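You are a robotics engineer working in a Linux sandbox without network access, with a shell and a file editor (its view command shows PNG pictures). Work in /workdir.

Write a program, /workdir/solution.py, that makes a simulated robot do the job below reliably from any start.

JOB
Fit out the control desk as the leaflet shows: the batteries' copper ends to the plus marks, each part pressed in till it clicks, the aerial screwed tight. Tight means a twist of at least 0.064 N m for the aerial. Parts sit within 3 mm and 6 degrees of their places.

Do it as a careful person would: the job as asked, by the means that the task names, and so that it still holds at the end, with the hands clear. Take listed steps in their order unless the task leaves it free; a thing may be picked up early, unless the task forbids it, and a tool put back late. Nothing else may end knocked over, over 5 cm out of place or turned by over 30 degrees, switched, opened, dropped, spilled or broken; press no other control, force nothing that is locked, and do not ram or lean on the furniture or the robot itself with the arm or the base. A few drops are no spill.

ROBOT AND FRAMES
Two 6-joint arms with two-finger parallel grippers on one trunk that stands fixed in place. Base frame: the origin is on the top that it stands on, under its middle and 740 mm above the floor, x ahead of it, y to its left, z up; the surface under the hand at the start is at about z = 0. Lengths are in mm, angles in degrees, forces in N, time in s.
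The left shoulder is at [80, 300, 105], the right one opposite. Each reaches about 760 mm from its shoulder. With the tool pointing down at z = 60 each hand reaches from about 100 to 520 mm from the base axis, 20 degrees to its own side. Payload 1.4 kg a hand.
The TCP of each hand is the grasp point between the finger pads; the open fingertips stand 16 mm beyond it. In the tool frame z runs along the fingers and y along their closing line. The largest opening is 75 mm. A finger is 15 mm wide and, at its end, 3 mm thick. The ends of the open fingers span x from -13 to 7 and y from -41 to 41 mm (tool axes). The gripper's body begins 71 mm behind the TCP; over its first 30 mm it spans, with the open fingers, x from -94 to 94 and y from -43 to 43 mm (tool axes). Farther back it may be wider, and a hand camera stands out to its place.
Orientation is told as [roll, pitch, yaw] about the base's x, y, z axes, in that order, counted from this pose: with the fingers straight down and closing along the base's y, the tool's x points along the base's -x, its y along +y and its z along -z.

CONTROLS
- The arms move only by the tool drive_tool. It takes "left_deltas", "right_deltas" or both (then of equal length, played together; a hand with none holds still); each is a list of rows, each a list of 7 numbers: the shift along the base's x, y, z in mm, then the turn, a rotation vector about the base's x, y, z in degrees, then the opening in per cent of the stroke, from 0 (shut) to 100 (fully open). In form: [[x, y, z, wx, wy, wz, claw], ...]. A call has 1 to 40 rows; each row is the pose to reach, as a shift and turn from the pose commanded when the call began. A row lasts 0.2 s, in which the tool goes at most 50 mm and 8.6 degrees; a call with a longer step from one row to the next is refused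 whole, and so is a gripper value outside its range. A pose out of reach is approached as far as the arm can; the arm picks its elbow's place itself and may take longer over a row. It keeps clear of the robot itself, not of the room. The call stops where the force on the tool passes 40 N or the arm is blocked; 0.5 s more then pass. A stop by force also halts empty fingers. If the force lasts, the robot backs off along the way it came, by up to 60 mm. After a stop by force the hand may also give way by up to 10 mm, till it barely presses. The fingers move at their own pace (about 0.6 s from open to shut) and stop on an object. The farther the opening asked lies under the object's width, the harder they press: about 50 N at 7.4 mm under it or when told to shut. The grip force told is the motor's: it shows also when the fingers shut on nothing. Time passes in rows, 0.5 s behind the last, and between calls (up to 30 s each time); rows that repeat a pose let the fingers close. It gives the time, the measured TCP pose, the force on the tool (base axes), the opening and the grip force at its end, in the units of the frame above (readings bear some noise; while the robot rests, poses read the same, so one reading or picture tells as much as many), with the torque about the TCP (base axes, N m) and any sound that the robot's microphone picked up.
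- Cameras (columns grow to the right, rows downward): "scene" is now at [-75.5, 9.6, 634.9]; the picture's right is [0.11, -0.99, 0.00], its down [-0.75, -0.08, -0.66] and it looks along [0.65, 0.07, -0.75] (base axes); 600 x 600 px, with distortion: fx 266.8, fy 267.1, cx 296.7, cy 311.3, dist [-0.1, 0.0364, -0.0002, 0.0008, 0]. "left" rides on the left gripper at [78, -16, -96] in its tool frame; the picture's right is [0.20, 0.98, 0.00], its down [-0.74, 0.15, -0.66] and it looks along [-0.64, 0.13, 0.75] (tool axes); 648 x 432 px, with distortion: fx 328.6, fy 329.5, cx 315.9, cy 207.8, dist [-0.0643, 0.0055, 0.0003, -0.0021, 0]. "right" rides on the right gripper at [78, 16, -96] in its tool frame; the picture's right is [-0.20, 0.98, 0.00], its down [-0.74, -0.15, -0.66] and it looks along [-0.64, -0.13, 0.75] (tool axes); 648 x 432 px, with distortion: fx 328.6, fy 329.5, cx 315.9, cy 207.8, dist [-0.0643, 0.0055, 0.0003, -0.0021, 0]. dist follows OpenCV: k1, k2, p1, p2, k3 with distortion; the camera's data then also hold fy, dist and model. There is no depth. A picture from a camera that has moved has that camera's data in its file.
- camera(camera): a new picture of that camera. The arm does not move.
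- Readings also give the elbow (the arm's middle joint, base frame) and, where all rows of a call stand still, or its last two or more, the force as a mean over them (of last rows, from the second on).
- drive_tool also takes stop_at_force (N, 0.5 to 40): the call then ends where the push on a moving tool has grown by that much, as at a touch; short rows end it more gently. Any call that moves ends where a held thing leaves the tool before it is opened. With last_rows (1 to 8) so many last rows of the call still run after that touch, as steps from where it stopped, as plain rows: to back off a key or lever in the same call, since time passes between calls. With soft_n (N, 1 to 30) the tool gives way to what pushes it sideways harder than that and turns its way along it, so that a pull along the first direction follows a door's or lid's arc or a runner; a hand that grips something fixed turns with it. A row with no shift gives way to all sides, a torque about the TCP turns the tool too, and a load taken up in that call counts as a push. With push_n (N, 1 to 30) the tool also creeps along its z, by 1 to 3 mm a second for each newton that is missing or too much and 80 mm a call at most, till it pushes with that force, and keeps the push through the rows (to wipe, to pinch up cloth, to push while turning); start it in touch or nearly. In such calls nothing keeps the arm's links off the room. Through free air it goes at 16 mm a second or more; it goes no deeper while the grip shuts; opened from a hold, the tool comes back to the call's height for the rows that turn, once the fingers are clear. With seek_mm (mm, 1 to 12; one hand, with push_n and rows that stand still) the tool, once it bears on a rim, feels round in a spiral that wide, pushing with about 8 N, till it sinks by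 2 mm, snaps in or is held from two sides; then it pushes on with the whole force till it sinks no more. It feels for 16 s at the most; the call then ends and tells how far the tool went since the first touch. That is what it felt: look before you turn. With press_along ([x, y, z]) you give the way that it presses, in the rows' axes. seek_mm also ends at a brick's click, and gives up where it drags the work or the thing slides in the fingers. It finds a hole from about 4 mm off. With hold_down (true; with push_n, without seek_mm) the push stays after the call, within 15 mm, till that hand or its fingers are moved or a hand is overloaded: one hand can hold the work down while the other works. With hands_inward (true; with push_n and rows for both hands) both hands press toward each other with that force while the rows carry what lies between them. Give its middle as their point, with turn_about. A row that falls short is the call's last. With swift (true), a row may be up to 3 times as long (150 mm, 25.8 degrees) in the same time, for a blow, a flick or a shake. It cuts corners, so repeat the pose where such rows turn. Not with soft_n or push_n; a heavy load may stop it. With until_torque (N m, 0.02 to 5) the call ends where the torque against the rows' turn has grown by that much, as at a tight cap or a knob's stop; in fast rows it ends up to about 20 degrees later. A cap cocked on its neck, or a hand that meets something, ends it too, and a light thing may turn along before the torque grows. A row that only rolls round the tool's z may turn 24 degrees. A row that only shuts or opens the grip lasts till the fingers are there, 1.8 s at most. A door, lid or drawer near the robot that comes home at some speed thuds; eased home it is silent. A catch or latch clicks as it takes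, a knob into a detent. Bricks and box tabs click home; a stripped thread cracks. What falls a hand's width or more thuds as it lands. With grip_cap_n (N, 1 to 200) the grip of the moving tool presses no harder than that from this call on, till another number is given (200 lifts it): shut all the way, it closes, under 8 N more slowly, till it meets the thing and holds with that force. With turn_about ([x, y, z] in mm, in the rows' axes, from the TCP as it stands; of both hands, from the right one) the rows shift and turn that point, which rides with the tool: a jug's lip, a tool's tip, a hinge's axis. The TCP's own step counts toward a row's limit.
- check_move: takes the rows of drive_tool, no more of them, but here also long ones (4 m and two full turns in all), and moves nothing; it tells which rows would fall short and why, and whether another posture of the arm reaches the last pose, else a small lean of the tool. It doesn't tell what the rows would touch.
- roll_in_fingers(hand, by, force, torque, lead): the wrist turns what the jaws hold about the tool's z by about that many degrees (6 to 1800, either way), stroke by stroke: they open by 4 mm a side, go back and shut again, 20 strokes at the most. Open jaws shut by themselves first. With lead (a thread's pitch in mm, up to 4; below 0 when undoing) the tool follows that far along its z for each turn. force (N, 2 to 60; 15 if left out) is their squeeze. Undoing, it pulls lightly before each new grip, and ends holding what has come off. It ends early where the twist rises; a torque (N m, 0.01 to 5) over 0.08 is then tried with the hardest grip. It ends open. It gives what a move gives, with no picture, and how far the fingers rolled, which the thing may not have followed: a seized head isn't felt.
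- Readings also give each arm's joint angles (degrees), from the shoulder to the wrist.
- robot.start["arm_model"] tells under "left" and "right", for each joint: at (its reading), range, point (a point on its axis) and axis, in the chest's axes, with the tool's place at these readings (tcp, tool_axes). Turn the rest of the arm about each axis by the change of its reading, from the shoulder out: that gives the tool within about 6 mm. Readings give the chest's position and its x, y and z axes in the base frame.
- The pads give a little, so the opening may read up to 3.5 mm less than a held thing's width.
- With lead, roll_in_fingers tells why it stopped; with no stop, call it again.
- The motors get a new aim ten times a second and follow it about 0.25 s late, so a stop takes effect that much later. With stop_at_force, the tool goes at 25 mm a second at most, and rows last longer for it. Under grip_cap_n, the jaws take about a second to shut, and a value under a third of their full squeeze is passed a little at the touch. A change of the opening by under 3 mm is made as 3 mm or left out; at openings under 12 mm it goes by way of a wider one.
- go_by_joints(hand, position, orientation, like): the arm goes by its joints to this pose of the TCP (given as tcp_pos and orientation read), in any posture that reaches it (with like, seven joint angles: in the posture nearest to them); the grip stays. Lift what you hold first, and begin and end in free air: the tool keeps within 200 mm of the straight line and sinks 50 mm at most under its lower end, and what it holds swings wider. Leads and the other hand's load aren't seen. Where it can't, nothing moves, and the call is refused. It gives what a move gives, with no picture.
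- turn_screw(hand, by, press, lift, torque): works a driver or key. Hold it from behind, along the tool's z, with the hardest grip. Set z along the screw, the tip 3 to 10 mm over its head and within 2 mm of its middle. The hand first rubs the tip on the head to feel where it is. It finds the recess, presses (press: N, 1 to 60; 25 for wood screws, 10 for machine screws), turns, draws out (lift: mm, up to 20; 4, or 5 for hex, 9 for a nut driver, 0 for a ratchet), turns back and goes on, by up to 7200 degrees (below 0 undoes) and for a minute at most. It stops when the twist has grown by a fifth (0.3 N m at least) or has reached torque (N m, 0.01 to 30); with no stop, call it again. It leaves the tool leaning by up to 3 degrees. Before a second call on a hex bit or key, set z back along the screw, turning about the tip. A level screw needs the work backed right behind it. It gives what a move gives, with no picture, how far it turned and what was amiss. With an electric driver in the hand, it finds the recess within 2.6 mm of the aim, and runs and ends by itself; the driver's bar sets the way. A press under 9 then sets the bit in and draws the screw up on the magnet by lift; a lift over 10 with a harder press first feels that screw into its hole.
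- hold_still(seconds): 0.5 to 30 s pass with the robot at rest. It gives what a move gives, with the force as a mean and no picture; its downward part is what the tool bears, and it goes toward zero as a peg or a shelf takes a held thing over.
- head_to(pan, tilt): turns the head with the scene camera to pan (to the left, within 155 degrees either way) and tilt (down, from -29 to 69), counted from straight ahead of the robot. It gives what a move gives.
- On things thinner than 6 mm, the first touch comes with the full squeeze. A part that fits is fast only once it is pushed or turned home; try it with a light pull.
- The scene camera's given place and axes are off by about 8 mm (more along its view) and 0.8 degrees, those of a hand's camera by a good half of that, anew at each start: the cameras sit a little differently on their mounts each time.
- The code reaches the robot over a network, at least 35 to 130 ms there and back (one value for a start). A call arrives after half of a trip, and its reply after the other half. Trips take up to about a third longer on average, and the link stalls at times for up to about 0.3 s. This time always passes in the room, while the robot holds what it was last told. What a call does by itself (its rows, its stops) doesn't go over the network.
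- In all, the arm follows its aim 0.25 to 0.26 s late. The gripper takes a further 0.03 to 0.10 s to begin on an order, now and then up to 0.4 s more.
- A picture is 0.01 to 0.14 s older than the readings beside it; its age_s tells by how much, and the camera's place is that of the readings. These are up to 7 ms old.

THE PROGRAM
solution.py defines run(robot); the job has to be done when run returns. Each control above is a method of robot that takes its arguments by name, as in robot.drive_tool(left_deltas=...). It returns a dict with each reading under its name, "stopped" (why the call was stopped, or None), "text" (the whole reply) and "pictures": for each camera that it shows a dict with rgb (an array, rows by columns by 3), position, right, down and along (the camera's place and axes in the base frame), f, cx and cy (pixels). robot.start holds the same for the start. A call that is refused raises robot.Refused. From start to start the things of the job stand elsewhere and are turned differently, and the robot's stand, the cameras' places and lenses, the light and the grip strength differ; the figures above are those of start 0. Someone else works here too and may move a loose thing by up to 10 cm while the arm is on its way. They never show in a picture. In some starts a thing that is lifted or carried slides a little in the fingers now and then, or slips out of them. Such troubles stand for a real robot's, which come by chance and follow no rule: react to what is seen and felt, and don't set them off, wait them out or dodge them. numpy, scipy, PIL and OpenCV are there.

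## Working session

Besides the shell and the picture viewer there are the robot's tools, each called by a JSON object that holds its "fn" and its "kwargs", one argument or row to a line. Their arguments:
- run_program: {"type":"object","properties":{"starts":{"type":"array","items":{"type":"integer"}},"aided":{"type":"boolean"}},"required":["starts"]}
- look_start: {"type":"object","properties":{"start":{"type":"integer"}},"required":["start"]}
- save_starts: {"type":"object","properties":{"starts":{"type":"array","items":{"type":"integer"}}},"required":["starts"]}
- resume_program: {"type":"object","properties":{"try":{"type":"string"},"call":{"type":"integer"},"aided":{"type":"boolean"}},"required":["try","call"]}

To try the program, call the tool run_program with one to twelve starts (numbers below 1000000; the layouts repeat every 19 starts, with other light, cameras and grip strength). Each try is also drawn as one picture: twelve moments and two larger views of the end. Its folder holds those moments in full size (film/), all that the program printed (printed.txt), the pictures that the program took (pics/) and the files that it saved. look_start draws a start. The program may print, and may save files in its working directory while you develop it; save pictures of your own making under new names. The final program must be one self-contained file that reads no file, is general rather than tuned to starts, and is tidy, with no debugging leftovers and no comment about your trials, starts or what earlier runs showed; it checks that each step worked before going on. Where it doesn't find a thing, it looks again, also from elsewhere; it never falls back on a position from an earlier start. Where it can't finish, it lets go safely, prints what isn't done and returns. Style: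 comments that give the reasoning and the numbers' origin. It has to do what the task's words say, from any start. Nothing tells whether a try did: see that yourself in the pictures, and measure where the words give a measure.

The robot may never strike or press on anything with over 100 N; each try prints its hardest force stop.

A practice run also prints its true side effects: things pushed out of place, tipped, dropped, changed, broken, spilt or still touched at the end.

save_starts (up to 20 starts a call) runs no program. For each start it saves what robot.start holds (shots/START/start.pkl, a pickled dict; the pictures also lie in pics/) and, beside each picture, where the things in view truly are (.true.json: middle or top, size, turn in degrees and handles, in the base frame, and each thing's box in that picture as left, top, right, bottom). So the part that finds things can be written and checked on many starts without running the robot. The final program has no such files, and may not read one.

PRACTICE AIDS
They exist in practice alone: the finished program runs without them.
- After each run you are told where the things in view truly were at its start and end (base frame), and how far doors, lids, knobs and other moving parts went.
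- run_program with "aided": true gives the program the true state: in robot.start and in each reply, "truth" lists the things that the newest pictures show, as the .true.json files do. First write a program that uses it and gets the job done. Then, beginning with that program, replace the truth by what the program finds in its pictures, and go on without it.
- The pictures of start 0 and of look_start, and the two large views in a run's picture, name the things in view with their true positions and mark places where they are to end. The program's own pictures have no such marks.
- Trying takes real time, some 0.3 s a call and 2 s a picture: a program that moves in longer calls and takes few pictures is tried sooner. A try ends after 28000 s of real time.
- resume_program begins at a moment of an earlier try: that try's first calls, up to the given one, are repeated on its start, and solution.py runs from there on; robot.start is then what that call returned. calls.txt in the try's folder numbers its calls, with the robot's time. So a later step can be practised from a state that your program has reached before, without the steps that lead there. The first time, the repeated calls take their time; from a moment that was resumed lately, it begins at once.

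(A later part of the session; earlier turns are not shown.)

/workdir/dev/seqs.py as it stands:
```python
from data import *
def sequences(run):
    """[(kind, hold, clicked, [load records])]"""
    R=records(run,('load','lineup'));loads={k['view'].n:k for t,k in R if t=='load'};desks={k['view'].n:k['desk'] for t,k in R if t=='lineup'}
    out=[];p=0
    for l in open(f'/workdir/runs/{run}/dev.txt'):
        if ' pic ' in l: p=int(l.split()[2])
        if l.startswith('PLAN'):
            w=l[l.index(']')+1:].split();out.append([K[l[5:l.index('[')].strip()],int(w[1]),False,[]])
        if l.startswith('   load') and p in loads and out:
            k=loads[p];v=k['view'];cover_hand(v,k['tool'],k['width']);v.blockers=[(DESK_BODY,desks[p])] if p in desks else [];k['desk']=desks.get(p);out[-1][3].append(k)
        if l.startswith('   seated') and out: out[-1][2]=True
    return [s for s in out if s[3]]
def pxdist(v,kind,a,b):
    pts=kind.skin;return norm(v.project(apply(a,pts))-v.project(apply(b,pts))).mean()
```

```bash
cd /workdir && cat src/60_bench.py src/65_planning.py
```

```text
# ---------------------------------------------------------------------------
# What is known of the bench, kept up to date from every picture
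# ---------------------------------------------------------------------------

FOUND = 0.42  # least score of a fit that is believed
SURE = 0.6  # from here on it needs no second look


class Thing:
    """A loose part. Its pose rests on the ground as that is known; in its last picture,
    which the arm's sag had placed a little wrongly, it seemed higher by rise."""

    def __init__(self, kind):
        self.kind, self.pose, self.rise = kind, STILL, 0.0
        self.score, self.view, self.range = 0.0, None, np.inf

    @property
    def place(self):
        return apply(self.pose, [self.kind.middle])[0]

    def update(self, found, ground):
        self.rise = -np.clip(ground.lift(self.kind, found.pose), -6, 6)
        self.pose, self.score, self.view = shift(z=-self.rise) @ found.pose, max(self.score, found.score), found.view
        self.range = norm(self.place - found.view.eye)


class Bench:
    def __init__(self, picture):
        view = View(picture, None, neutralising(picture["rgb"]))
        board, board_score = board_from_above(view)
        desk, desk_score = desk_from_above(view, board.pose)
        log("scene", desk, board_score, desk_score)  #DEV
        if min(board_score, desk_score) < 0.4:
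            raise Setback("the board and the desk aren't in view")
        self.board, self.leaflet = level(board.pose, BOARD_TOP), level(leaflet_from_above(view, board.pose).pose, 0.0)
        self.calibration = Calibration(desk)
        self.outline, self.seats, self.things = DeskOutline(), all_seats(), []
        self.plus = np.zeros(len(CRADLES))
        self.surveyed = self.desk_in_doubt = False
        self.spilled = False  # a part has been lost, so the desk's top has to be searched as well
        self.gone = []  # places near which a part has been lost
        self.failures = []  # (hand, tool pose, extra cost) of grasps and fits that went wrong

    @property
    def desk(self):
        return self.calibration.desk

    def move_all(self, change):
        """The calibration has shifted the frame in which everything was placed."""
        self.board, self.leaflet = level(change @ self.board, BOARD_TOP), level(change @ self.leaflet, 0.0)
        for thing in self.things:
            thing.pose = change @ thing.pose

    def fitted(self, without=None):
        return [(seat.kind, self.desk @ seat.local) for seat in self.seats if seat.filled and seat is not without]

    def parts(self, without=None):
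        """(kind, pose) of the loose and the fitted parts. without: a Thing or a Seat."""
        return [(thing.kind, thing.pose) for thing in self.things if thing is not without] + self.fitted(without)

    def ground(self):
        bay = self.desk @ shift(*BAY, COVER_TOP if self.outline.bay_covered else BAY_FLOOR)
        return Ground((self.board, BOARD_HALF), *[(self.desk, DESK_HALF), (bay, BAY_HALF)] * self.spilled)

    def floor(self):
        return [TABLE, *placed(self.board, [BOARD_SLAB, *PEGS])]

    def clutter(self, without=None):
        """All that stands on the ground, but for the desk."""
        boxes = [CAMERA_POLE, *BASE_PLATES, *placed(self.board, [STAND_BLOCK, *BESIDE_BOARD]), *placed(self.leaflet, [LEAFLET_SHEET])]
        boxes += [each for kind, pose in self.parts(without) for each in placed(pose, kind.bulk)]
        return boxes if self.surveyed else [*boxes, UNSEEN]

    def obstacles(self, without=None):
        return [TABLE, *placed(self.board, [BOARD_SLAB]), *placed(self.desk, DESK_BULK), *self.clutter(without)]

    def blockers(self):
        return [(DESK_BODY, self.desk), (STAND_BODY, self.board), (LEAFLET_BODY, self.leaflet)]

    def in_zone(self, points):
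        """Which points lie where loose parts can be: on or round the board, and not in a fitted part."""
        inside = (abs(apply(inverse(self.board), points)[:, :2]) < np.add(BOARD_HALF, ZONE_MARGIN)).all(1)
        for kind, pose in self.fitted():
            inside &= norm(points - apply(pose, [kind.middle])) > 11
        return inside

    def loose(self, kind):
        return [thing for thing in self.things if thing.kind is kind]

    def wanting(self, kind, score=0.0):
        """How many parts of this kind are neither fitted nor known this well."""
        return (sum(seat.kind is kind and not seat.filled for seat in self.seats)
                - sum(thing.score >= score for thing in self.loose(kind)))

    def doubt(self, thing):
        thing.score = min(thing.score, FOUND)

    def lose(self, thing, places):
        self.things.remove(thing)
        self.gone += places

    def fill(self, seat, thing):
        seat.filled = True
        self.things.remove(thing)
        self.outline.bay_covered = seat.kind is COVER or self.outline.bay_covered

    def read_marks(self, view, desk):
        self.plus += plus_evidence(view, desk)
        for seat, evidence in zip(self.seats, self.plus):
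            seat.local = shift(*seat.local[:3, 3]) @ rot_z(0 if evidence > 0 else 180)

    def absorb(self, view):
        """Follows the known things in a hand's picture, and looks for the missing ones."""
        self.follow_fixtures(view)
        for thing in list(self.things):
            self.follow_thing(view, thing)
        for kind in KINDS:
            if self.wanting(kind, SURE) > 0:
                for found in find_loose(view, kind, self.ground(), lambda points: self.in_zone(points) & view.sees(points)):
                    if found.score > FOUND:
                        self.add(kind, found)

    def follow_fixtures(self, view):
        slight = [3, 3, 1, 0.1, 0.1, 0.5]
        view.blockers = self.blockers()
        board = fit(MAT_OUTLINE, self.board, [view], slight, (10, 6, 3, 2))
        view.blockers = view.blockers[:1]
        leaflet = fit(LEAFLET_OUTLINE, self.leaflet, [view], slight, (10, 6, 3, 2))
        if board.share > 0.5 and board.count > 20:
            self.board = level(board.pose, BOARD_TOP)
        if leaflet.share > 0.5 and leaflet.count > 20:
            self.leaflet = level(leaflet.pose, 0.0)
        view.blockers = self.blockers()

    def follow_thing(self, view, thing):
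        kind, skin = thing.kind, apply(thing.pose, thing.kind.skin)
        distance, shown = norm(thing.place - view.eye), view.sees(skin)
        if distance > 330 or shown.mean() < 0.4:
            return
        found = fit_loose(view, kind, thing.pose, 7.0)
        if found.score > FOUND:
            if distance < max(220, thing.range):
                found.score = min(found.score, thing.score)  # following a fit doesn't settle which way round it is
                thing.update(found, self.ground())
            return
        for other, pose in self.parts(thing):
            shown &= ~hidden_by(other.shape.solids, pose, skin, view.eye, 3.0)
        if shown.mean() > 0.6 and distance < 260:
            log("    doubt", kind.name, thing.place, found.score, colour_match(view, kind, thing.pose))  #DEV
            self.doubt(thing)
            if colour_match(view, kind, thing.pose) < 0.2:
                self.lose(thing, [thing.place])

    def add(self, kind, found):
        place = apply(found.pose, [kind.middle])[0]
        # Two parts can't be in one place; a lying joystick looks a little like a battery.
        rivals = [thing for thing in self.things if norm(thing.place - place) < (22 if thing.kind is kind else 16)]
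        if any(thing.score >= found.score for thing in rivals) or not self.in_zone(place[None])[0]:
            return
        log("    found", kind.name, place, "up", found.pose[2, :3], round(found.score, 2), [t.kind.name for t in rivals])  #DEV
        new = next((thing for thing in rivals if thing.kind is kind), Thing(kind))
        new.update(found, self.ground())
        self.things = [thing for thing in self.things if thing not in rivals] + [new]
        if self.wanting(kind) < 0:  # there are no spare parts, so the weakest is a false or a stale one
            self.things.remove(min(self.loose(kind), key=lambda thing: thing.score))


# ---------------------------------------------------------------------------
# Planning: routes through joint space, grasps, and where to set a part down to take it anew
# ---------------------------------------------------------------------------

PARKED = {hand: np.array([25.0 * side, -20.0, 65.0, 75.0, 0.0, 0.0]) for hand, side in SIDE.items()}
ROUTE_MARGIN = 25.0  # the arm trails its command and cuts corners
HOVER = 45.0  # from this far back along the fingers the camera has the part in full view
LIFT = 35.0
SLACK = 4.0  # each finger passes a part by this much
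REGRASP = 60.0  # what setting a part down and taking it again costs, in the units of tool_costs


def other_hand(hand):
    return "right" if hand == "left" else "left"


def room_at(arm, q, spheres, boxes):
    """The clearance of the arm at each of a stack of read joint angles."""
    own = carried(arm.calibration.tool(arm.hand, q), spheres)
    return np.minimum(clearance(np.concatenate([own, link_spheres(arm.hand, q)], -2), boxes), own_clearance(arm.hand, q) + 5)


def find_route(arm, goal, boxes, opening=0.0):
    """The cheapest way to the goal, straight or by way of lifted postures."""
    hand, spheres, ends = arm.hand, arm.spheres(opening), np.array([arm.q, goal])
    nodes = [*ends]
    for q in ends:
        tool = forward(hand, q)
        inward = unit((BASE[hand] - tool[:3, 3]) * [1, 1, 0])
        nodes += [solve(hand, shift(*(up * UP + back * inward)) @ tool) for up, back in ((35, 0), (80, 10), (130, 60), (60, -60))]
        nodes.append(np.r_[np.clip(q[0], -50, 50), PARKED[hand][1:5], q[5]])
    nodes = np.array([np.clip(q, JOINT_MIN + 2, JOINT_MAX - 2) for q in nodes if np.isfinite(q).all()])
    end_room, end_places = room_at(arm, ends, spheres, boxes), forward(hand, ends)[:, :3, 3]

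    def leg_cost(a, b):
        rows = len(joints_between(hand, a, b))
        q = np.linspace(a, b, 2 * rows + 1)[1:]
        # Near its two ends the route can't have more room than they have.
        away = norm(forward(hand, q)[:, None, :3, 3] - end_places)
        wanted = np.minimum(ROUTE_MARGIN, (end_room + 0.4 * away).min(1))
        room = room_at(arm, q, spheres, boxes)
        if room.min() < min(end_room.min(), 3) - 3:
            return np.inf
        needed = np.minimum(wanted - 2, 0.4 * wanted)
        return rows + 1 + 0.4 * np.maximum(wanted - room, 0).sum() + 20 * np.maximum(needed - room, 0).sum()

    cost, before, waiting = np.r_[0.0, np.full(len(nodes) - 1, np.inf)], {}, set(range(len(nodes)))
    while 1 in waiting:
        here = min(waiting, key=lambda k: cost[k])
        if cost[here] == np.inf:
            raise Setback(f"no clear way for the {hand} arm")
        waiting.remove(here)
        for there in sorted(waiting):
            if 1 in waiting and cost[here] + 2 < min(cost[there], cost[1]):
                through = cost[here] + leg_cost(nodes[here], nodes[there])
                if through < cost[there]:
                    cost[there], before[there] = through, here
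    route = [1]
    while before[route[0]]:
        route.insert(0, before[route[0]])
    return nodes[route]


def back_off(kind, in_hand):
    """The shift, in the tool's frame, that takes the open fingers clear of a part that lies so between them.

    They go back along themselves. From the top of the aerial the wrist can't rise that far, so they leave it sideways.
    """
    skin = apply(in_hand, kind.skin)
    depth = TIP - np.where(abs(skin[..., 0]) < 12, skin[..., 2], TIP).min(-1)[..., None]
    return np.where(depth > 50, (-28.0, 0.0, -15.0), -np.maximum(depth + 14, HOVER) * UP)


def way_in(tools, back):
    """The poses that the hand passes between a grasp and the hover before it, and the one to which it lifts the part."""
    steps = shift(*np.moveaxis(back[..., None] * [0, 0.27, 0.58, 1], -2, 0))
    return np.concatenate([tools[..., None, :, :] @ steps, shift(z=[LIFT]) @ tools[..., None, :, :]], -3)


def tool_costs(bench, arm, thing, tools, in_hand, widths, leeway=0.0):
    """What speaks against taking or leaving the thing at each of a stack of tool poses; inf where it can't be done.

    Once a move is under way, a leeway (mm and degrees) keeps small changes from undoing its plan.
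    """
    hand, shape = arm.hand, tools.shape[:-2]
    tools, widths = tools.reshape(-1, 4, 4), np.broadcast_to(widths, shape).ravel()
    backs = np.broadcast_to(back_off(thing.kind, in_hand), shape + (3,)).reshape(-1, 3)
    lean = angle_between(tools[:, :3, 2], -UP)
    costs = np.where(lean < 62 + 2 * leeway, 0.15 * lean, np.inf)
    for _, failed, extra in [failure for failure in bench.failures if failure[0] == hand]:
        costs[(norm(tools[:, :3, 3] - failed[:3, 3]) < 12) & (norm(tools[:, :3, :3] - failed[:3, :3]).max(-1) < 0.1)] += extra
    chosen = np.flatnonzero(costs < np.inf)
    stops = way_in(tools[chosen], backs[chosen])
    q = arm.calibration.joints(hand, stops)
    spare, own = joint_room(q).min(1), np.nan_to_num(own_clearance(hand, q).min(1))
    costs[chosen] += np.where((spare > 3 - leeway) & (own > -8 - leeway), np.maximum(15 - spare, 0) + 1.5 * np.maximum(20 - own, 0), np.inf)
    costs[chosen] += 0.01 * abs(np.nan_to_num(q[:, 0, 5])) + 0.05 * np.maximum(norm(tools[chosen, :3, 3] - BASE[hand]) - 380, 0)
    groups = (bench.floor(), placed(bench.desk, DESK_BULK),
              bench.clutter(thing) + arm_boxes(other_hand(hand), PARKED[other_hand(hand)]))
    for width in np.unique(widths):
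        live = (widths[chosen] == width) & (costs[chosen] < np.inf)
        spheres = np.concatenate([carried(stops[live], hand_spheres(hand, width + 2 * SLACK)), link_spheres(hand, q[live])], -2)
        for boxes, plenty, passed in zip(groups, (4, 6, 12), (1, 5, 5)):  # leaving never brings the ground nearer
            room = clearance(spheres[:, :passed], boxes, plenty).min(1)
            costs[chosen[live]] += np.where(room > 0.7 - leeway, 40 * (1 - room / plenty) ** 2, np.inf)
    return costs.reshape(shape)


def hold_costs(bench, arms, thing, poses, holds=None):
    """For the thing at each of the poses, each hand and each hold: the least cost over its twins, and that tool pose."""
    kind = thing.kind
    tools = poses[:, None, None] @ kind.twins[None, None] @ kind.holds[None, :, None]
    costs = np.full((len(poses), len(arms), *tools.shape[1:3]), np.inf)
    for side, arm in enumerate(arms):
        for_arm = slice(None) if holds is None else holds[side]
        if len(kind.holds[for_arm]):
            costs[:, side][:, for_arm] = tool_costs(bench, arm, thing, tools[:, for_arm], inverse(kind.holds[for_arm, None]),
                                                    kind.widths[for_arm, None])
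    return costs.min(-1), np.take_along_axis(tools[:, None], costs.argmin(-1)[..., None, None, None], 3)[:, :, :, 0]


def free_placements(bench, thing, rest, count):
    """Poses for the thing on level ground with room round it, at some spread places."""
    kind = thing.kind
    x, y = grid(np.arange(-230, 131, 15.0), np.arange(-285, 286, 15.0))
    spots = apply(bench.board, np.c_[x, y, np.zeros(len(x))])
    spots[:, 2] = Ground((bench.board, BOARD_HALF)).height(spots)
    size = norm(apply(rest, kind.shape.corners)[:, :2]).max() + 4
    probes = np.c_[spots[:, :2], np.full(len(x), BOARD_TOP + 2), np.full(len(x), size)][:, None]
    room = clearance(probes, placed(bench.desk, DESK_BULK) + bench.clutter(thing), 70)
    even = (abs((abs(np.c_[x, y]) - BOARD_HALF).max(1)) > size) & (clearance(probes, placed(bench.board, PEGS)) > 8)
    cramped = np.maximum(220 - norm(spots[:, None] - [*BASE.values(), (0, 0, 0)]).min(1), 0)  # by the robot's own body
    merit = np.where(even & (room > 12), room - 0.15 * norm(spots - (290, 0, 0)) - 0.6 * cramped, -np.inf)
    chosen = []
    while len(chosen) < count and merit.max() > -np.inf:
        chosen.append(spots[merit.argmax()])
        merit[norm(spots - chosen[-1]) < 100] = -np.inf
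    alike = np.sum((rest @ kind.twins @ inverse(rest))[:, 2, 2] > 0.9999)  # turns about the vertical that change nothing
    return np.array([shift(*spot) @ rot_z(yaw) @ rest for spot in chosen for yaw in np.arange(0, 360 / alike, 30)]).reshape(-1, 4, 4)


def turning_room(bench, arm, seat, in_hand):
    """The aerial's poses along the longest clockwise turn, in steps of 8 degrees, that the hand can make with it."""
    poses = seat.local @ rot_z(np.arange(360, -361, -8.0))
    q = arm.calibration.joints(arm.hand, bench.desk @ poses @ inverse(in_hand))
    clear = joint_room(q) > 6
    if clear.any():
        idle = other_hand(arm.hand)
        boxes = bench.obstacles(seat) + arm_boxes(idle, PARKED[idle])
        clear[clear] = room_at(arm, q[clear], hand_spheres(arm.hand, 24), boxes) > 12
    runs = np.cumsum(~clear)
    return poses[clear & (runs == np.bincount(runs, clear).argmax())]


def fit_costs(bench, arms, thing, seat):
    """For each hand and hold, what speaks against fitting the thing so."""
    kind, pose = thing.kind, bench.desk @ seat.local
    costs = hold_costs(bench, arms, thing, pose[None])[0][0]
    # From low down the camera can't tell where the socket is.
    costs += 3 * np.maximum(angle_between((kind.holds @ nominal_mount("left"))[:, :3, 3] + seat.local[2, 3] * UP, UP) - 60, 0)
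    if kind is AERIAL:  # only from straight above can it be felt onto its stud
        costs[:, 1:] = np.inf
    return costs


class Plan:
    """How to take a thing, and where to put it: on the ground, or in its seat if stopover is None."""

    def __init__(self, cost, thing, arm, hold, tool, stopover=None):
        self.cost, self.thing, self.arm, self.tool, self.stopover = cost, thing, arm, tool, stopover
        self.in_hand, self.width = inverse(thing.kind.holds[hold]), thing.kind.widths[hold]
        self.back = back_off(thing.kind, self.in_hand)
        self.hold = hold  #DEV


def plan_move(bench, arms, thing, seat, stops):
    """The first move of the cheapest chain of grasps that ends with the thing in its seat, setting it down at most stops times."""
    take, tools = (each[0] for each in hold_costs(bench, arms, thing, thing.pose[None]))
    fit_in = fit_costs(bench, arms, thing, seat)
    onward, choice = fit_in, np.full(fit_in.shape, -1)
    if stops and take.min() < np.inf:
        stopovers = np.concatenate([free_placements(bench, thing, rest, 2 + stops * 2) for rest in thing.kind.steady[:stops]])
        # With one stop only the holds that are good at one end or the other matter.
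        useful = (take < take.min() + 30) | (fit_in < fit_in.min() + 20) if stops == 1 else None
        there = hold_costs(bench, arms, thing, stopovers, useful)[0]
        for _ in range(2 * stops - 1 if len(stopovers) else 0):
            via = there + REGRASP + (there + onward).min((1, 2))[:, None, None]
            onward, choice = np.minimum(fit_in, via.min(0)), np.where(fit_in <= via.min(0), -1, via.argmin(0))
    total = take + onward
    best = np.unravel_index(total.argmin(), total.shape)
    return Plan(total[best], thing, arms[best[0]], best[1], tools[best], stopovers[choice[best]] if choice[best] >= 0 else None)


def best_plan(bench, arms, seat):
    """The simplest good plan for any loose part that suits the seat."""
    plans = []
    for stops, good_enough in enumerate((85, 200, np.inf)):
        for thing in bench.loose(seat.kind):
            plans.append(plan_move(bench, arms, thing, seat, stops))
            if stops and plans[-1].cost < good_enough:
                break
        best = min(plans, key=lambda plan: plan.cost, default=None)
        if best is not None and best.cost < good_enough:
            return best
    return None
```

```bash
cd /workdir && cat src/70_surveying.py src/75_handling.py
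```

```text
# ---------------------------------------------------------------------------
# Getting about and looking round
# ---------------------------------------------------------------------------


class Surveyor:
    """Moves the arms through free air, calibrates them on the desk and finds the loose parts."""

    def __init__(self, robot):
        self.robot = robot
        self.bench = self.first_look()
        self.arms = [Arm(robot, hand, self.bench.calibration) for hand in SIDE]
        half = np.add(BOARD_HALF, ZONE_MARGIN)
        self.spots = np.stack(grid(np.arange(-half[0], 200, 30), np.arange(-half[1], half[1], 30), [5.0]), 1)  # on the board
        self.interest = np.where((abs(self.spots[:, :2]) < np.add(BOARD_HALF, 20)).all(1), 1.0, 0.4)

    def first_look(self):
        picture = self.robot.start["pictures"]["scene"]
        for pan, tilt in ((0, 50), (-20, 45), (20, 45)):
            try:
                return Bench(picture)
            except Setback:
                self.robot.head_to(pan=pan, tilt=tilt)
                picture = self.robot.camera(camera="scene")["pictures"]["scene"]
        return Bench(picture)

    def other(self, arm):
        return self.arms[arm is self.arms[0]]

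    def route(self, arm, q, opening=0.0):
        idle = self.other(arm)
        return find_route(arm, q, self.bench.obstacles(arm.load) + arm_boxes(idle.hand, idle.q), opening)

    def park(self, arm):
        if abs(arm.q - PARKED[arm.hand]).max() > 5:
            arm.follow(self.route(arm, PARKED[arm.hand]))

    def travel(self, arm, q, opening=None):
        """One arm works at a time; the other waits high up on its own side."""
        self.park(self.other(arm))
        self.carry(arm, self.route(arm, q, opening or 0.0), opening)

    def carry(self, arm, route, opening=None):
        start = arm.tool
        arm.follow(route, opening)
        self.feel_load(arm, start)

    def feel_load(self, arm, since=None):
        """Fingers that have shut have lost their part, here or on the way from the pose since."""
        if arm.load is not None and arm.width < 2:
            thing, arm.load, self.bench.spilled = arm.load, None, True
            self.bench.lose(thing, [pose[:3, 3] for pose in poses_between(arm.tool if since is None else since, arm.tool, 60.0, 360.0)])
            raise Setback(f"the {thing.kind.name} has slipped out of the fingers")

    def clear_postures(self, arm, tools, margin):
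        """The joint angles of those tool poses that are in easy reach and have this much room."""
        q = self.bench.calibration.joints(arm.hand, tools)
        q = q[joint_room(q) > 5]
        idle = other_hand(arm.hand)
        boxes = self.bench.obstacles() + arm_boxes(idle, PARKED[idle])
        return q[room_at(arm, q, hand_spheres(arm.hand, OPEN), boxes) > margin] if len(q) else q

    def calibrate(self, arm):
        """Three pictures of the desk from different sides give the arm's joint offsets and the camera's mount."""
        bench, calibration = self.bench, self.bench.calibration
        yaw, tilt = grid(np.arange(-180, 180, 15.0), (0, -15, -25))
        postures = self.clear_postures(arm, shift(*bench.desk[:3, 3]) @ rot_z(yaw) @ rot_y(tilt) @ TOOL_DOWN @ shift(z=-105), 12)
        sights = unit((forward(arm.hand, postures) @ arm.mount)[:, :3, 3] - bench.desk[:3, 3])
        pictures, tried, views, mounted = [self.robot.start["pictures"][arm.hand]], [], [], 0.0
        while len(views) < 3:
            if len(tried) >= min(8, len(postures)):
                raise Setback(f"the {arm.hand} hand's camera doesn't find the desk")
            effort = abs(postures - arm.q).sum(1) / 3000
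            tried.append(np.argmin(effort + (sights @ sights[tried].T).max(1) if tried else effort))
            self.travel(arm, postures[tried[-1]])
            pictures.append(arm.look().picture)
            if not views:
                arm.mount, mounted = find_mount(arm.hand, pictures)
            view = arm.view(pictures[-1])
            # The scene camera's picture is too coarse to be sure which way round the desk stands.
            starts = [(bench.desk, 15, 2.5)] if views else [(bench.desk @ rot_z(flip), 39, 7.5) for flip in (0, 180)]
            seen = max((search_desk(bench.outline, view, *start) for start in starts), key=lambda found: found.count)
            log("  desk", gap(bench.desk, seen.pose), seen.share, seen.count, "mount", mounted)  #DEV
            if seen.share > 0.7 and seen.count > 100 and mounted > 0.6:
                if apart(bench.desk, seen.pose)[1] > 90:
                    calibration.move_desk(bench.desk @ rot_z(180))
                before = bench.desk
                calibration.learn(arm.hand, arm.q, seen)
                bench.move_all(bench.desk @ inverse(before))
                views.append((view, inverse(seen.pose) @ view.pose))
        arm.balance = desk_balance(views[0][0], views[0][0].pose @ inverse(views[0][1]))
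        for view, from_desk in views:
            view = arm.view(view.picture, bench.desk @ from_desk @ inverse(arm.mount))
            bench.read_marks(view, bench.desk)
            bench.absorb(view)

    def plan_lookouts(self, arm, spots):
        """Postures from which the hand's camera looks down on the bench, and which spots each one shows well."""
        x, y, yaw, pitch = grid(np.arange(60, 480, 70.0), SIDE[arm.hand] * np.arange(-60, 510, 70.0),
                                np.arange(-180, 180, 45.0), (0.0, 22.0))
        tools = shift(x, y, 160) @ rot_z(yaw) @ rot_y(pitch) @ TOOL_DOWN
        postures = self.clear_postures(arm, tools, 20)
        view = View(self.robot.start["pictures"][arm.hand], arm.mount)
        cover_hand(view, STILL, OPEN)
        view.blocked = cv2.dilate(view.blocked, np.ones((31, 31), np.uint8))  # room for the rest of a part
        view.blocked[:25] = view.blocked[-25:] = view.blocked[:, :25] = view.blocked[:, -25:] = 1
        view.blockers, shown = self.bench.blockers() + ARM_FEET, []
        for view.pose in self.bench.calibration.tool(arm.hand, postures) @ arm.mount:
            shown.append(view.sees(spots) * ramp(norm(spots - view.eye), 430, 320))
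        return postures, np.array(shown)

    def survey(self, kinds, limit):
        """Looks round, with at most limit pictures, until all parts of these kinds are found.
        A doubtful one gets two more looks from close by."""
        bench, lookouts, looks = self.bench, None, {}
        spots = apply(bench.board, self.spots)
        spots[:, 2] = bench.ground().height(spots) + 5
        for _ in range(limit):
            while bench.gone:  # the ground round such a place has to be seen anew, and first
                self.interest = np.maximum(self.interest, 0.2 + 10 * (norm((spots - bench.gone.pop())[:, :2]) < 115))
            weights = self.interest * any(bench.wanting(kind) for kind in kinds)
            doubtful = [thing for thing in bench.things if thing.score < SURE and thing.kind in kinds and looks.get(thing, 0) < 2]
            for thing in doubtful:
                weights[norm(spots - thing.place) < 40] += 10 * self.interest.max()
            if not weights.any():
                break
            lookouts = lookouts or [self.plan_lookouts(arm, spots) for arm in self.arms]
            choices = []
            for arm, (postures, shown) in zip(self.arms, lookouts):
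                effort = 200 + abs(postures - arm.q).max(1) + 150 * (abs(self.other(arm).q - PARKED[other_hand(arm.hand)]).max() > 5)
                worth = shown @ weights / effort
                choices.append((worth.max(), worth.argmax(), arm, postures, shown))
            _, best, arm, postures, shown = max(choices, key=lambda choice: choice[0])
            self.interest *= 1 - 0.85 * shown[best]
            for thing in doubtful:
                looks[thing] = looks.get(thing, 0) + shown[best][norm(spots - thing.place).argmin()]
            # The next look should come from somewhere else.
            shown *= np.minimum(abs(postures - postures[best]).max(1) / 80, 1)[:, None]
            self.travel(arm, postures[best], OPEN)
            bench.absorb(arm.look())

    def find_desk_again(self):
        """Looks from above, with both arms out of the way."""
        for arm in self.arms:
            self.park(arm)
        picture = self.robot.camera(camera="scene")["pictures"]["scene"]
        desk, score = desk_from_above(View(picture, None, neutralising(picture["rgb"])), self.bench.board)
        log("scene again", desk, score)  #DEV
        self.bench.desk_in_doubt = False
        poses = [desk_pose(*desk) @ rot_z(flip) for flip in (0, 180)]
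        pose = min(poses, key=lambda pose: apart(pose, self.bench.desk)[1])
        mm, degrees = apart(pose, self.bench.desk)
        if score > 0.3 and (mm > 20 or degrees > 5):  # less may be the scene camera's own error
            self.bench.calibration.move_desk(pose)


# ---------------------------------------------------------------------------
# Taking a part and setting it down
# ---------------------------------------------------------------------------

LEEWAY = 2.7  # mm and degrees by which a plan's margins may shrink while it is carried out


class Handler(Surveyor):
    @contextmanager
    def trying(self, arm, tool):
        """What goes wrong at this tool pose counts against it in later plans."""
        try:
            yield
        except Setback as setback:
            self.bench.failures.append((arm.hand, tool, np.inf if isinstance(setback, OutOfReach) else 25.0))
            raise

    def reach(self, arm, tools, opening=None):
        """Goes through free air to the first of these poses, if the others can be reached from there."""
        q = self.bench.calibration.joints(arm.hand, tools)
        if joint_room(q).min() < 0:
            raise OutOfReach("a pose is out of reach")
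        self.park(self.other(arm))
        route = self.route(arm, q[0], opening or 0.0)
        if not arm.can_pass(route, tools[1:]):
            raise OutOfReach("the arm can't get that close to itself")
        self.carry(arm, route, opening)

    def hover(self, plan):
        """Looks at the thing from just short of the grasp, and gives the grasp as it then is."""
        bench, arm, thing, tool = self.bench, plan.arm, plan.thing, plan.tool
        kind = thing.kind
        for _ in range(3):
            self.reach(arm, way_in(tool, plan.back)[[3, 0, 4]], plan.width + 2 * SLACK)
            view = arm.look()
            bench.absorb(view)
            keep("hover", view=view, kind=kind.name, pose=thing.pose, width=arm.width, tool=arm.tool)  #DEV
            if thing not in bench.things or thing.view is not view:
                bench.doubt(thing)
                raise Setback(f"the {kind.name} isn't as it was last seen")
            tools = thing.pose @ kind.twins @ inverse(plan.in_hand)
            changes = np.array([apart(tool, each) for each in tools])
            costs = tool_costs(bench, arm, thing, tools, plan.in_hand, plan.width, LEEWAY) + 0.1 * changes[:, 1]
            log("   hover", kind.name, thing.place, "moved", changes[costs.argmin()], "cost", costs.min(), "score", thing.score, "rise", thing.rise)  #DEV
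            if costs.min() > plan.cost + 40:
                raise Setback(f"there is no room to take the {kind.name} that way")
            tool = tools[costs.argmin()]
            if (changes[costs.argmin()] < (15, 20)).all():
                break
        return tool

    def close_in(self, arm, tool, back):
        """Goes from a hover to the grasp."""
        arm.straight(tool @ shift(*back))
        arm.straight(tool @ shift(*0.55 * back))
        arm.ease(tool, 3)
        if apart(arm.tool, tool)[0] > 4.5:
            arm.straight(tool @ shift(*back))
            raise Setback("the fingers met something on their way")

    def take(self, plan):
        arm, thing = plan.arm, plan.thing
        with self.trying(arm, plan.tool):
            tool = self.hover(plan)
            tool = shift(z=thing.rise) @ tool
            self.bench.doubt(thing)  # till it is seen in the fingers
            self.close_in(arm, tool, plan.back)
            arm.grip(0)
            if abs(arm.width - plan.width + 1.5) > 4:  # the pads give by up to 3.5 mm
                self.leave(arm, max(arm.width, plan.width), plan.back)
                raise Setback(f"the fingers missed the {thing.kind.name}")
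            # The pads centre the part and square it, so only a miss along them or about their closing line lasts.
            miss = gap(plan.in_hand, inverse(arm.tool) @ tool @ plan.in_hand)
            arm.load, arm.in_hand = thing, nudged(plan.in_hand, miss * [1, 0, 1, 0, 1, 0])
            arm.straight(shift(z=LIFT) @ arm.tool, 7.0)
            arm.earlier = []
            self.check_load(arm, arm.look())

    def check_load(self, arm, view, blockers=()):
        """Finds how the part lies in the fingers, as it may have slid or swung."""
        self.feel_load(arm)
        kind, view.blockers = arm.load.kind, list(blockers)
        in_hand, score = find_in_hand(view, kind, arm.tool, arm.in_hand, arm.earlier)
        log("   load", gap(arm.in_hand, in_hand), "support", score, "w", arm.width)  #DEV
        keep("load", view=view, kind=kind.name, pose=arm.tool @ in_hand, width=arm.width, tool=arm.tool)  #DEV
        if score < 0.05:
            raise Setback(f"the {kind.name} isn't seen in the fingers")
        arm.in_hand, arm.load.pose = in_hand, arm.tool @ in_hand
        arm.earlier = [pose for pose in arm.earlier if pose is not in_hand] + [in_hand]

    def withdraw(self, arm):
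        """Takes a low hand straight up out of whatever it was doing."""
        with suppress(Setback):
            arm.play([arm.read])
            height = arm.tool[2, 3] - self.bench.ground().height(arm.tool[:3, 3])
            if height < DESK_HEIGHT + 40:
                arm.straight(shift(z=LIFT) @ arm.tool, 7.0)

    def leave(self, arm, width, back):
        """Opens just enough for a part of this width, and backs off."""
        tool = arm.tool
        arm.play([arm.read])  # a command beyond what the hand touches would make it leap once it is free
        arm.grip(width + 2 * SLACK)
        arm.straight(tool @ shift(*back), 9.0)

    def let_go(self, arm):
        thing, arm.load = arm.load, None
        thing.pose = arm.tool @ arm.in_hand
        self.leave(arm, arm.width + 1.5, back_off(thing.kind, arm.in_hand))

    def tool_for(self, arm, poses, leeway):
        """The best way to bring the part, as it lies in the fingers, to one of the poses: (cost, the part's pose)."""
        poses = (poses[:, None] @ arm.load.kind.twins).reshape(-1, 4, 4)
        costs = tool_costs(self.bench, arm, arm.load, poses @ inverse(arm.in_hand), arm.in_hand, arm.width, leeway)
        return (costs.min(), poses[costs.argmin()]) if len(poses) else (np.inf, None)

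    def set_down(self, arm, pose=None):
        """Puts the held part on the ground: at this pose if that can be done, else wherever there is room."""
        thing = arm.load
        cost, pose = (np.inf, None) if pose is None else self.tool_for(arm, pose[None], LEEWAY)
        # A part that has swung in the fingers may have to be put down as it hangs, and settle by itself.
        hanging = TOOL_DOWN @ arm.in_hand
        hanging[:3, 3] -= apply(hanging, [thing.kind.middle])[0]
        hanging[2, 3] += 6 - apply(hanging, thing.kind.shape.corners)[:, 2].min()
        for rest in [*thing.kind.steady, hanging]:
            if cost == np.inf:
                cost, pose = self.tool_for(arm, free_placements(self.bench, thing, rest, 6), LEEWAY / 2)
        if cost == np.inf:
            raise Setback(f"there is nowhere to set the {thing.kind.name} down")
        tool = pose @ inverse(arm.in_hand)
        with self.trying(arm, tool):
            self.reach(arm, shift(z=[LIFT, 0]) @ tool)
            with suppress(Setback):  # a part that can't be made out in the fingers has to be put down all the more
                self.check_load(arm, arm.look())
            self.feel_load(arm)
            arm.straight(shift(z=8) @ pose @ inverse(arm.in_hand), 8.0)
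            arm.lower(24)
            log("   down", gap(pose, arm.tool @ arm.in_hand))  #DEV
            self.let_go(arm)
        thing.pose, thing.range = shift(z=self.bench.ground().lift(thing.kind, thing.pose)) @ thing.pose, np.inf
        self.bench.absorb(arm.look())
```

```bash
cd /workdir && cat src/78_fitting.py src/79_screwing.py src/80_job.py
```

```text
# ---------------------------------------------------------------------------
# Bringing a part into its socket and pressing it home
# ---------------------------------------------------------------------------

CAPTURE = 1.3  # mm; the sockets' play and the parts' chamfers take up this much
TOUCH = 5.0  # N; enough to slide a part in, too little to tilt it in the fingers on a rim
PRESS_STEPS = (12, 20, 27, 34, 41, 48, 55, 62)  # N as commanded; friction and the links' give take about a third
PRESS_LIMIT = 33.0  # N as read; push fits need up to 30, and a call stops at 40


class Misjudgement:
    """By how much the pictures may misplace the held part against its socket, as weights on a grid of errors.

    The error is largest along the line of sight. Each touch on the rim, whose height is known, narrows it down.
    """

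    def __init__(self, sight):
        self.errors = np.stack(grid(*[np.arange(-6, 6.1, 0.4)] * 3), 1)
        along = self.errors @ sight
        self.weights = np.exp(-0.5 * ((along / 2) ** 2 + (norm(self.errors) ** 2 - along**2) / 0.8**2))

    def entered(self, seen, depth):
        """The chance that the part is in its socket, given where it is seen to have come to rest."""
        true = seen - self.errors
        aside, height = norm(true[:, :2]), true[:, 2]
        inside = 0.5 * np.exp(-0.5 * (aside / 0.6) ** 2) * ramp(height, depth - 1.5, depth - 3) / depth
        on_rim = 0.04 * np.exp(-0.5 * ((height - depth) / 0.6) ** 2) * ramp(aside, 0.5 * CAPTURE, 1.3 * CAPTURE)
        inside, on_rim = self.weights @ inside, self.weights * (on_rim + 3e-4)
        self.weights = on_rim / on_rim.sum()  # if the search goes on, it was the rim
        return inside / (inside + on_rim.sum())

    def likeliest(self):
        """Where the part should seem to be for the best chance of going in."""
        likely = self.errors[np.argsort(-self.weights)[:400]], np.sort(self.weights)[::-1][:400]
        near = np.exp(-0.5 * (norm(likely[0][:, None, :2] - likely[0][:, :2]) / (0.7 * CAPTURE)) ** 2) * likely[1]
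        best = near[near.sum(1).argmax()]
        return best @ likely[0] / best.sum()


class Fitter(Handler):
    def see_desk(self, arm, view, last=None):
        """The desk's pose as this picture has it. last: as it was seen from nearly the same place."""
        bench = self.bench
        view.blockers, bare = [(kind.shape.solids, pose) for kind, pose in bench.fitted()], view.blocked.copy()
        if arm.load is not None:
            view.cover(arm.load.kind.shape.solids, arm.tool @ arm.in_hand, 4)
        if last is None:
            seen = fit(bench.outline, bench.desk, [view], [4, 4, 3, 1, 1, 2], (9, 6, 3, 2))
        else:
            seen = fit(bench.outline, last, [view], [1.5, 1.5, 1.5, 0.5, 0.5, 0.5], (5, 3, 2))
        if seen.share < 0.7:
            seen = max(seen, search_desk(bench.outline, view, bench.desk, 18, 7.5), key=lambda found: found.count * (1.25 if found is seen else 1))
        view.blocked = bare
        log("   desk", gap(bench.desk, seen.pose), seen.share, seen.count)  #DEV
        if seen.share < 0.5 or seen.count < 30:
            bench.desk_in_doubt = True
            raise Setback("the desk isn't where it was")
        mm, degrees = apart(bench.desk, level(seen.pose, DESK_TOP))
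        if seen.share > 0.7 and (mm > 6 or degrees > 2):  # more than the calibration errs by
            bench.calibration.move_desk(seen.pose)
        return seen.pose

    def sight(self, arm, last=None):
        """Measures the held part and the desk in one picture, so that the arm's own errors drop out."""
        view = arm.look()
        desk = self.see_desk(arm, view, last)
        self.check_load(arm, view, [(DESK_BODY, desk)])
        keep("lineup", view=view, kind=arm.load.kind.name, pose=arm.load.pose, desk=desk, width=arm.width, tool=arm.tool)  #DEV
        return desk

    def bring_over(self, arm, seat, local):
        """Carries the part to above its socket. Gives the desk as seen from there, and what that view leaves in doubt."""
        self.reach(arm, shift(z=[max(LIFT, seat.depth + 24), 0]) @ self.bench.desk @ local @ inverse(arm.in_hand))
        desk = self.sight(arm)
        return desk, Misjudgement(unit((desk @ local - arm.tool @ arm.mount)[:3, 3]))

    def touch(self, arm, seat, local, desk, aside):
        """Sets the part down on its socket, aiming this far aside, and leaves a light push on it.

        Gives that push, the desk as it is then seen, and how far from its seat the part is seen.
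        """
        aim = shift(*(aside + seat.depth * UP))
        log("   aim", aside)  #DEV
        for _ in range(3):  # a part that has swung in the fingers changes the hand's pose, and needs another look
            self.make_sure_of_room(arm, local)
            arm.ease(shift(z=9) @ aim @ desk @ local @ inverse(arm.in_hand), 2)
            desk = self.sight(arm, desk)
            if (np.array(apart(shift(z=9) @ aim @ desk @ local, arm.load.pose)) < (4.5, 5)).all():
                break
        self.make_sure_of_room(arm, local)
        arm.ease(shift(z=1) @ aim @ desk @ local @ inverse(arm.in_hand), 3)
        arm.lower(seat.depth + 7)
        push = Push(arm)
        push.to(TOUCH)
        desk = self.sight(arm, desk)
        log("   touch", gap(desk @ local, arm.load.pose), "of", seat.depth, "z", arm.tool[2, 3])  #DEV
        return push, desk, gap(desk @ local, arm.load.pose)[:3]

    def lift_off(self, arm, seat, push, seen):
        push.to(0.0)
        arm.straight(shift(z=max(seat.depth + 6 - seen[2], 6)) @ arm.tool, 4.0)

    def make_sure_of_room(self, arm, local):
        tool = self.bench.desk @ local @ inverse(arm.in_hand)
        if tool_costs(self.bench, arm, arm.load, tool[None], arm.in_hand, arm.width, LEEWAY)[0] == np.inf:
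            raise Setback(f"the {arm.load.kind.name} can't be fitted as it lies in the fingers")

    def press(self, arm, push):
        """Pushes harder step by step until the part clicks."""
        try:
            for force in PRESS_STEPS:
                if arm.clicked or arm.force[2] > PRESS_LIMIT:
                    break
                push.to(force)
        except Stopped:
            push.force = 0.0  # the robot has taken its command back
        finally:
            push.release()

    def press_in(self, arm, seat, local):
        """Sets the part on its socket again and again, and presses when it is likely to be in."""
        desk, error = self.bring_over(arm, seat, local)
        pressed = 0
        for count in range(7):
            push, desk, seen = self.touch(arm, seat, local, desk, error.likeliest())
            chance = error.entered(seen, seat.depth)
            log("   chance", chance)  #DEV
            if chance > (0.2 if count < 2 else 0.001) or arm.clicked:
                self.press(arm, push)
            if arm.clicked:
                return
            self.lift_off(arm, seat, push, seen)
            pressed += chance > 0.5
            if pressed == 2:
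                break
        raise Setback(f"the {seat.kind.name} doesn't click home")

    def fit_in(self, arm, seat, feel):
        """Brings the held part into its socket by the method feel, lets it go and looks at it."""
        bench, thing = self.bench, arm.load
        cost, pose = self.tool_for(arm, (bench.desk @ seat.local)[None], LEEWAY)
        if cost == np.inf:
            raise Setback(f"the {seat.kind.name} can't be fitted as it lies in the fingers")
        local = inverse(bench.desk) @ pose
        arm.sounds.clear()
        with self.trying(arm, pose @ inverse(arm.in_hand)):
            try:
                feel(arm, seat, local)
            except Setback:
                if not arm.clicked or arm.load is None:  # after the click the part mustn't be lifted again
                    raise
        bench.fill(seat, thing)
        self.let_go(arm)
        self.inspect(arm, seat, local)

    def inspect(self, arm, seat, local):
        """How far above its seat the part is seen."""
        view = arm.look()
        desk = self.see_desk(arm, view)
        view.blockers = [(DESK_BODY, desk)]
        found = fit(seat.kind.shape, desk @ local, [view], [0.7, 0.7, 4, 2, 2, 2], (8, 5, 3, 2))
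        log("   seated", gap(desk @ local, found.pose), found.share, colour_match(view, seat.kind, found.pose))  #DEV
        keep("seated", view=view, kind=seat.kind.name, pose=found.pose, desk=desk, width=arm.width, tool=arm.tool)  #DEV
        return gap(desk @ local, found.pose)[2]


# ---------------------------------------------------------------------------
# The aerial: onto its stud, then round and round in strokes of the wrist
# ---------------------------------------------------------------------------

THREAD = 1080.0  # degrees from where the thread takes to where it is tight
THREAD_RISE = 3.0  # mm that the aerial sinks on that way
STROKE = 21  # poses, 8 degrees apart
TWIST = 0.08  # N m; ends a stroke. The stop comes late, so the twist goes on rising till the pads slip
SQUEEZE = 36.0  # N; the pads then slip at 0.15 to 0.26 N m: well over the 0.064 asked for, and the thread bears it
SLEEVE = inverse(AERIAL.holds[0])  # how the aerial lies in the fingers that turn it
SLEEVE_OPEN = AERIAL.widths[0] + 2 * SLACK + 2


class Screwer(Fitter):
    turned = 0.0  # degrees that the aerial has been screwed on
    tight = False

    def put_on(self, arm, seat, local):
        """Slips the held aerial over its stud. Nothing clicks here, so this goes by feel: a first touch
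        well to the side gives the height of the stud's top, and over the stud it sinks 5 mm below that."""
        desk, error = self.bring_over(arm, seat, local)
        # Along the pads' closing line a touch doesn't swing it in the fingers.
        aside, top = 3.5 * unit(arm.tool[:3, 1] * [1, 1, 0]), -np.inf
        for _ in range(8):
            push, desk, seen = self.touch(arm, seat, local, desk, aside)
            heights = np.array([arm.tool[2, 3], seen[2]])  # as felt and as seen
            if (top - heights > (3.0, 1.5)).all():
                push.to(0.0)
                self.turned = 0.0
                return
            error.entered(seen, seat.depth)
            self.lift_off(arm, seat, push, seen)
            aside, top = error.likeliest(), heights
        raise Setback("the aerial doesn't go onto its stud")

    def stroke(self, arm, tools):
        """Takes the aerial at the first of the tool poses and turns it till the last, or till the twist rises.

        Ends open and turned back. Gives how far it turned.
        """
        arm.ease(tools[0], 1)
        aims = arm.reading_for(tools)
        aims[:, :3, 3] += (arm.aim - aims[0])[:3, 3]  # the arm's sag stays made up for
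        try:
            arm.grip(0, grip_cap_n=SQUEEZE)
            if not 6 < arm.width < AERIAL.widths[0] + 1.5:  # the rod above the sleeve will do as well
                raise Setback("the fingers missed the aerial")
            start = arm.read
            with suppress(Stopped):
                # Aiming 2.5 mm low keeps a light push on it, so that the thread takes.
                arm.play(shift(z=-2.5) @ aims[[*range(1, len(aims)), -1]], until_torque=TWIST)
            turned = -gap(start, arm.read)[5]
            log("   stroke", turned, self.turned, "M", arm.moment * 1000, "F", arm.force, "w", arm.width, arm.sounds)  #DEV
            self.turned += turned
        finally:
            arm.grip(SLEEVE_OPEN, grip_cap_n=200)
        arm.play(aims[min(max(round(turned / 8), 0), len(aims) - 1)::-1])
        return turned

    def tighten(self, seat):
        """It is tight once, near the thread's end, the twist has stopped three strokes in a row at their start."""
        bench, back = self.bench, back_off(AERIAL, SLEEVE)
        ways = [turning_room(bench, arm, seat, SLEEVE) for arm in self.arms]
        poses, arm = max(zip(ways, self.arms), key=lambda way: min(len(way[0]), STROKE))
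        if len(poses) < 4:
            raise Setback("there is no room to turn the aerial")
        holds = poses[max(len(poses) - STROKE, 0) // 2:][:STROKE] @ inverse(SLEEVE)
        span = 8.0 * (len(holds) - 1)

        def tools(desk):
            return shift(z=THREAD_RISE * max(1 - self.turned / THREAD, 0)) @ desk @ holds

        self.reach(arm, way_in(tools(bench.desk)[0], back)[[3, 0]], SLEEVE_OPEN)
        desk, stops = self.see_desk(arm, arm.look()), 0
        self.close_in(arm, tools(desk)[0], back)
        try:
            for _ in range(int(1.5 * THREAD / span) + 6):
                stops = stops + 1 if self.stroke(arm, tools(desk)) < min(0.75 * span, 50) else 0
                if stops == 3:
                    break
                desk = self.see_desk(arm, arm.look(), desk)
            self.tight = stops == 3 and self.turned > 0.8 * THREAD
        finally:
            arm.straight(arm.tool @ shift(*back), 9.0)
        self.inspect(arm, seat, seat.local)  #DEV
        if not self.tight:
            raise Setback("the aerial doesn't come tight as it should")


# ---------------------------------------------------------------------------
# The job
# ---------------------------------------------------------------------------

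SETBACKS = 10  # as many as one seat may cost


class Job(Screwer):
    def prepare(self):
        for arm in self.arms:
            self.calibrate(arm)
        self.survey(KINDS, 14)
        self.bench.surveyed = True
        log("SURVEY", self.bench.plus, [int(self.bench.wanting(kind)) for kind in KINDS], self.bench.board[:2, 3], heading(self.bench.board[:2, 0]))  #DEV

    def done(self, seat):
        return seat.filled and (seat.kind is not AERIAL or self.tight)

    def step(self, seat):
        """One move toward filling the seat, from whatever the state of things is."""
        bench = self.bench
        if bench.desk_in_doubt:
            self.find_desk_again()
        for arm in self.arms:
            self.feel_load(arm)
            if arm.load is not None:
                self.set_down(arm)
        if seat.filled:
            return self.tighten(seat)
        if bench.wanting(seat.kind, SURE):
            self.survey([seat.kind], 5)
        plan = best_plan(bench, self.arms, seat)
        if plan is None:
            bench.failures.clear()
            for thing in bench.loose(seat.kind):
                bench.doubt(thing)
            raise Setback(f"no {seat.kind.name} is found that can be taken")
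        log("PLAN", seat.kind.name, plan.thing.place, plan.arm.hand, plan.hold, plan.cost, plan.stopover is not None)  #DEV
        self.take(plan)
        if plan.stopover is None:
            self.fit_in(plan.arm, seat, self.put_on if seat.kind is AERIAL else self.press_in)
        else:
            self.set_down(plan.arm, plan.stopover)

    def fill(self, seat):
        for _ in range(SETBACKS):
            try:
                self.step(seat)
            except (Setback, self.robot.Refused) as setback:
                log("SETBACK", setback)  #DEV
                print(f"{seat.kind.name}: {setback}")
                for arm in self.arms:
                    self.withdraw(arm)
            if self.done(seat):
                return True
        return False

    def clear_away(self):
        for arm in self.arms:
            with suppress(Setback, self.robot.Refused):
                if arm.load is not None:
                    self.set_down(arm)
            with suppress(Setback, self.robot.Refused):
                self.park(arm)


def run(robot):
    robot = Spy(robot)  #DEV
    job = Job(robot)
    job.prepare()
    for seat in job.bench.seats:
        if not job.fill(seat):
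            break
    job.clear_away()
    missing = [seat.kind.name for seat in job.bench.seats if not job.done(seat)]
    print("Not fitted: " + ", ".join(missing) if missing else "The desk is fitted out.")
    print("t", robot.t, "cpu %.0f" % _time.process_time(), "pics", robot.pics)  #DEV
```

```bash
cd /workdir/dev && cat t34.py && cat devtools.py | head -120 && cat build.py && cat ed.py && ls ../runs | tail -12
```

```text
# replay the in-hand estimates with the present lib; shows those that differ from the recorded ones
from seqs import *
import lib
from multiprocessing import Pool
def one(run):
    res=[];ims=[]
    for kind,hold,ok,L in sequences(run):
        if kind is AERIAL and run<'017': continue
        ih=inverse(kind.holds[hold]);earlier=[];shown=0
        for k in L:
            v=k['view'];new,sc=find_in_hand(v,kind,k['tool'],ih,earlier);ih=new;earlier=[p for p in earlier if p is not new]+[new]
            d=pxdist(v,kind,k['tool']@new,k['pose']);res.append((kind.name,sc,d))
            if d>3.5 and shown<2:
                shown+=1;px=[v.edges_of(kind.shape,p)[1] for p in(k['pose'],k['tool']@new)]
                ims.append(crop(v,apply(k['pose'],[kind.middle if kind is not AERIAL else (0,0,15)])[0],66,2,[(px[0],(0,255,255)),(px[1],(0,255,0))],f'{run[1:].replace("start","")} {v.n} {sc:.2f}/{support(v,kind,k["pose"]):.2f}'))
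    return res,ims
if __name__=='__main__':
    runs=sorted(os.path.basename(r) for a in sys.argv[1:] for r in glob.glob(f'/workdir/runs/{a}*'))
    out=Pool(2).map(one,runs);res=sum([o[0] for o in out],[]);ims=sum([o[1] for o in out],[])
    for n in K:
        s=np.array([r[1:] for r in res if r[0]==n])
        if len(s): print(n,len(s),'support pct',np.percentile(s[:,0],[0,5,25,50]).round(2).tolist(),'differ',(s[:,1]>3.5).sum())
    print(len(ims));sheet(ims[:30],6)
import pickle as _pickle, time as _time, json as _json
np.set_printoptions(precision=1, suppress=True, linewidth=220)
_LOG = open("dev.txt", "w")
def log(*a):
    print(*[round(float(x), 2) if isinstance(x, (float, np.floating)) else x for x in a], file=_LOG); _LOG.flush()
_KEEP = open("keep.pkl", "wb")
def keep(tag, **k):
    """dumps records; Views are stored without their pixels (pics/ has them, in order)"""
    def slim(v):
        if isinstance(v, View):
            return dict(n=v.picture.get("n"), cam=v.picture.get("cam"), pose=v.pose, balance=v.balance)
        return v
    _pickle.dump((tag, {a: slim(b) for a, b in k.items()}), _KEEP); _KEEP.flush()
class Spy:
    def __init__(s, robot):
        s.r = robot; s.start = robot.start; s.Refused = robot.Refused; s.n = 0; s.pics = 0; s.truth = list(robot.start.get("truth", [])); s.t = 0
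    def __getattr__(s, name):
        def call(**k):
            r = getattr(s.r, name)(**k); s.n += 1
            if "truth" in r: s.truth = r["truth"]
            if name == "camera":
                s.pics += 1; r["pictures"][k["camera"]].update(n=s.pics, cam=k["camera"]); log(f"  #{s.n} pic {s.pics} {k['camera']}"); return r
            h = k.get("hand") or ("left" if "left_deltas" in k else "right" if "right_deltas" in k else s.__dict__.get("h", "left")); s.h = h
            extra = [l for l in r["text"].split("\n") if not l.startswith(("left_", "right_", "time", "chest", "head", "left joints", "right joints")) and l.strip()]
            s.t = r.get("time", s.t)
            log(f"  #{s.n} {name[:5]} {h[0]}", *[f"{len(b)}r {np.round(b[-1], 1)}" if "deltas" in a else f"{a}={b}" for a, b in k.items() if a != "hand"], "t", r.get("time"),
                *[np.array(r[h + "_" + a]) for a in ("tcp_pos", "orientation", "wrist_force", "gripper_width")] if "time" in r else [], *(["!!"] + extra if extra else []))
            return r
        return call
"""build.py [--final] [extra files]: concatenates src/*.py (+ extras) into solution.py; without args writes dev/lib.py only"""
import sys,glob,re
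args=sys.argv[1:]
final='--final' in args
src=''.join(open(f).read() for f in sorted(glob.glob('/workdir/src/*.py')))
open('/workdir/dev/lib.py','w').write(src)
if final:
    src=''.join(l for l in src.splitlines(True) if '#DEV' not in l)
    open('/workdir/solution.py','w').write(src)
elif args:
    open('/workdir/solution.py','w').write(src+'\n\n'+open('/workdir/dev/devtools.py').read()+''.join('\n\n'+open(f).read() for f in args if f!='-'))
def sub(f,*pairs):
    s=open('/workdir/src/'+f).read()
    for a,b in pairs:
        if isinstance(a,tuple):
            i=s.index(a[0]);j=s.index(a[1],i) if a[1] else len(s);s=s[:i]+b+s[j:]
        else:
            assert s.count(a)==1,(f,a,s.count(a));s=s.replace(a,b)
    open('/workdir/src/'+f,'w').write(s)
015_start0
015_start11
015_start5
016_start19
016_start20
016_start22
016_start23
016_start27
016_start31
017_start22
017_start23
017_start37
```

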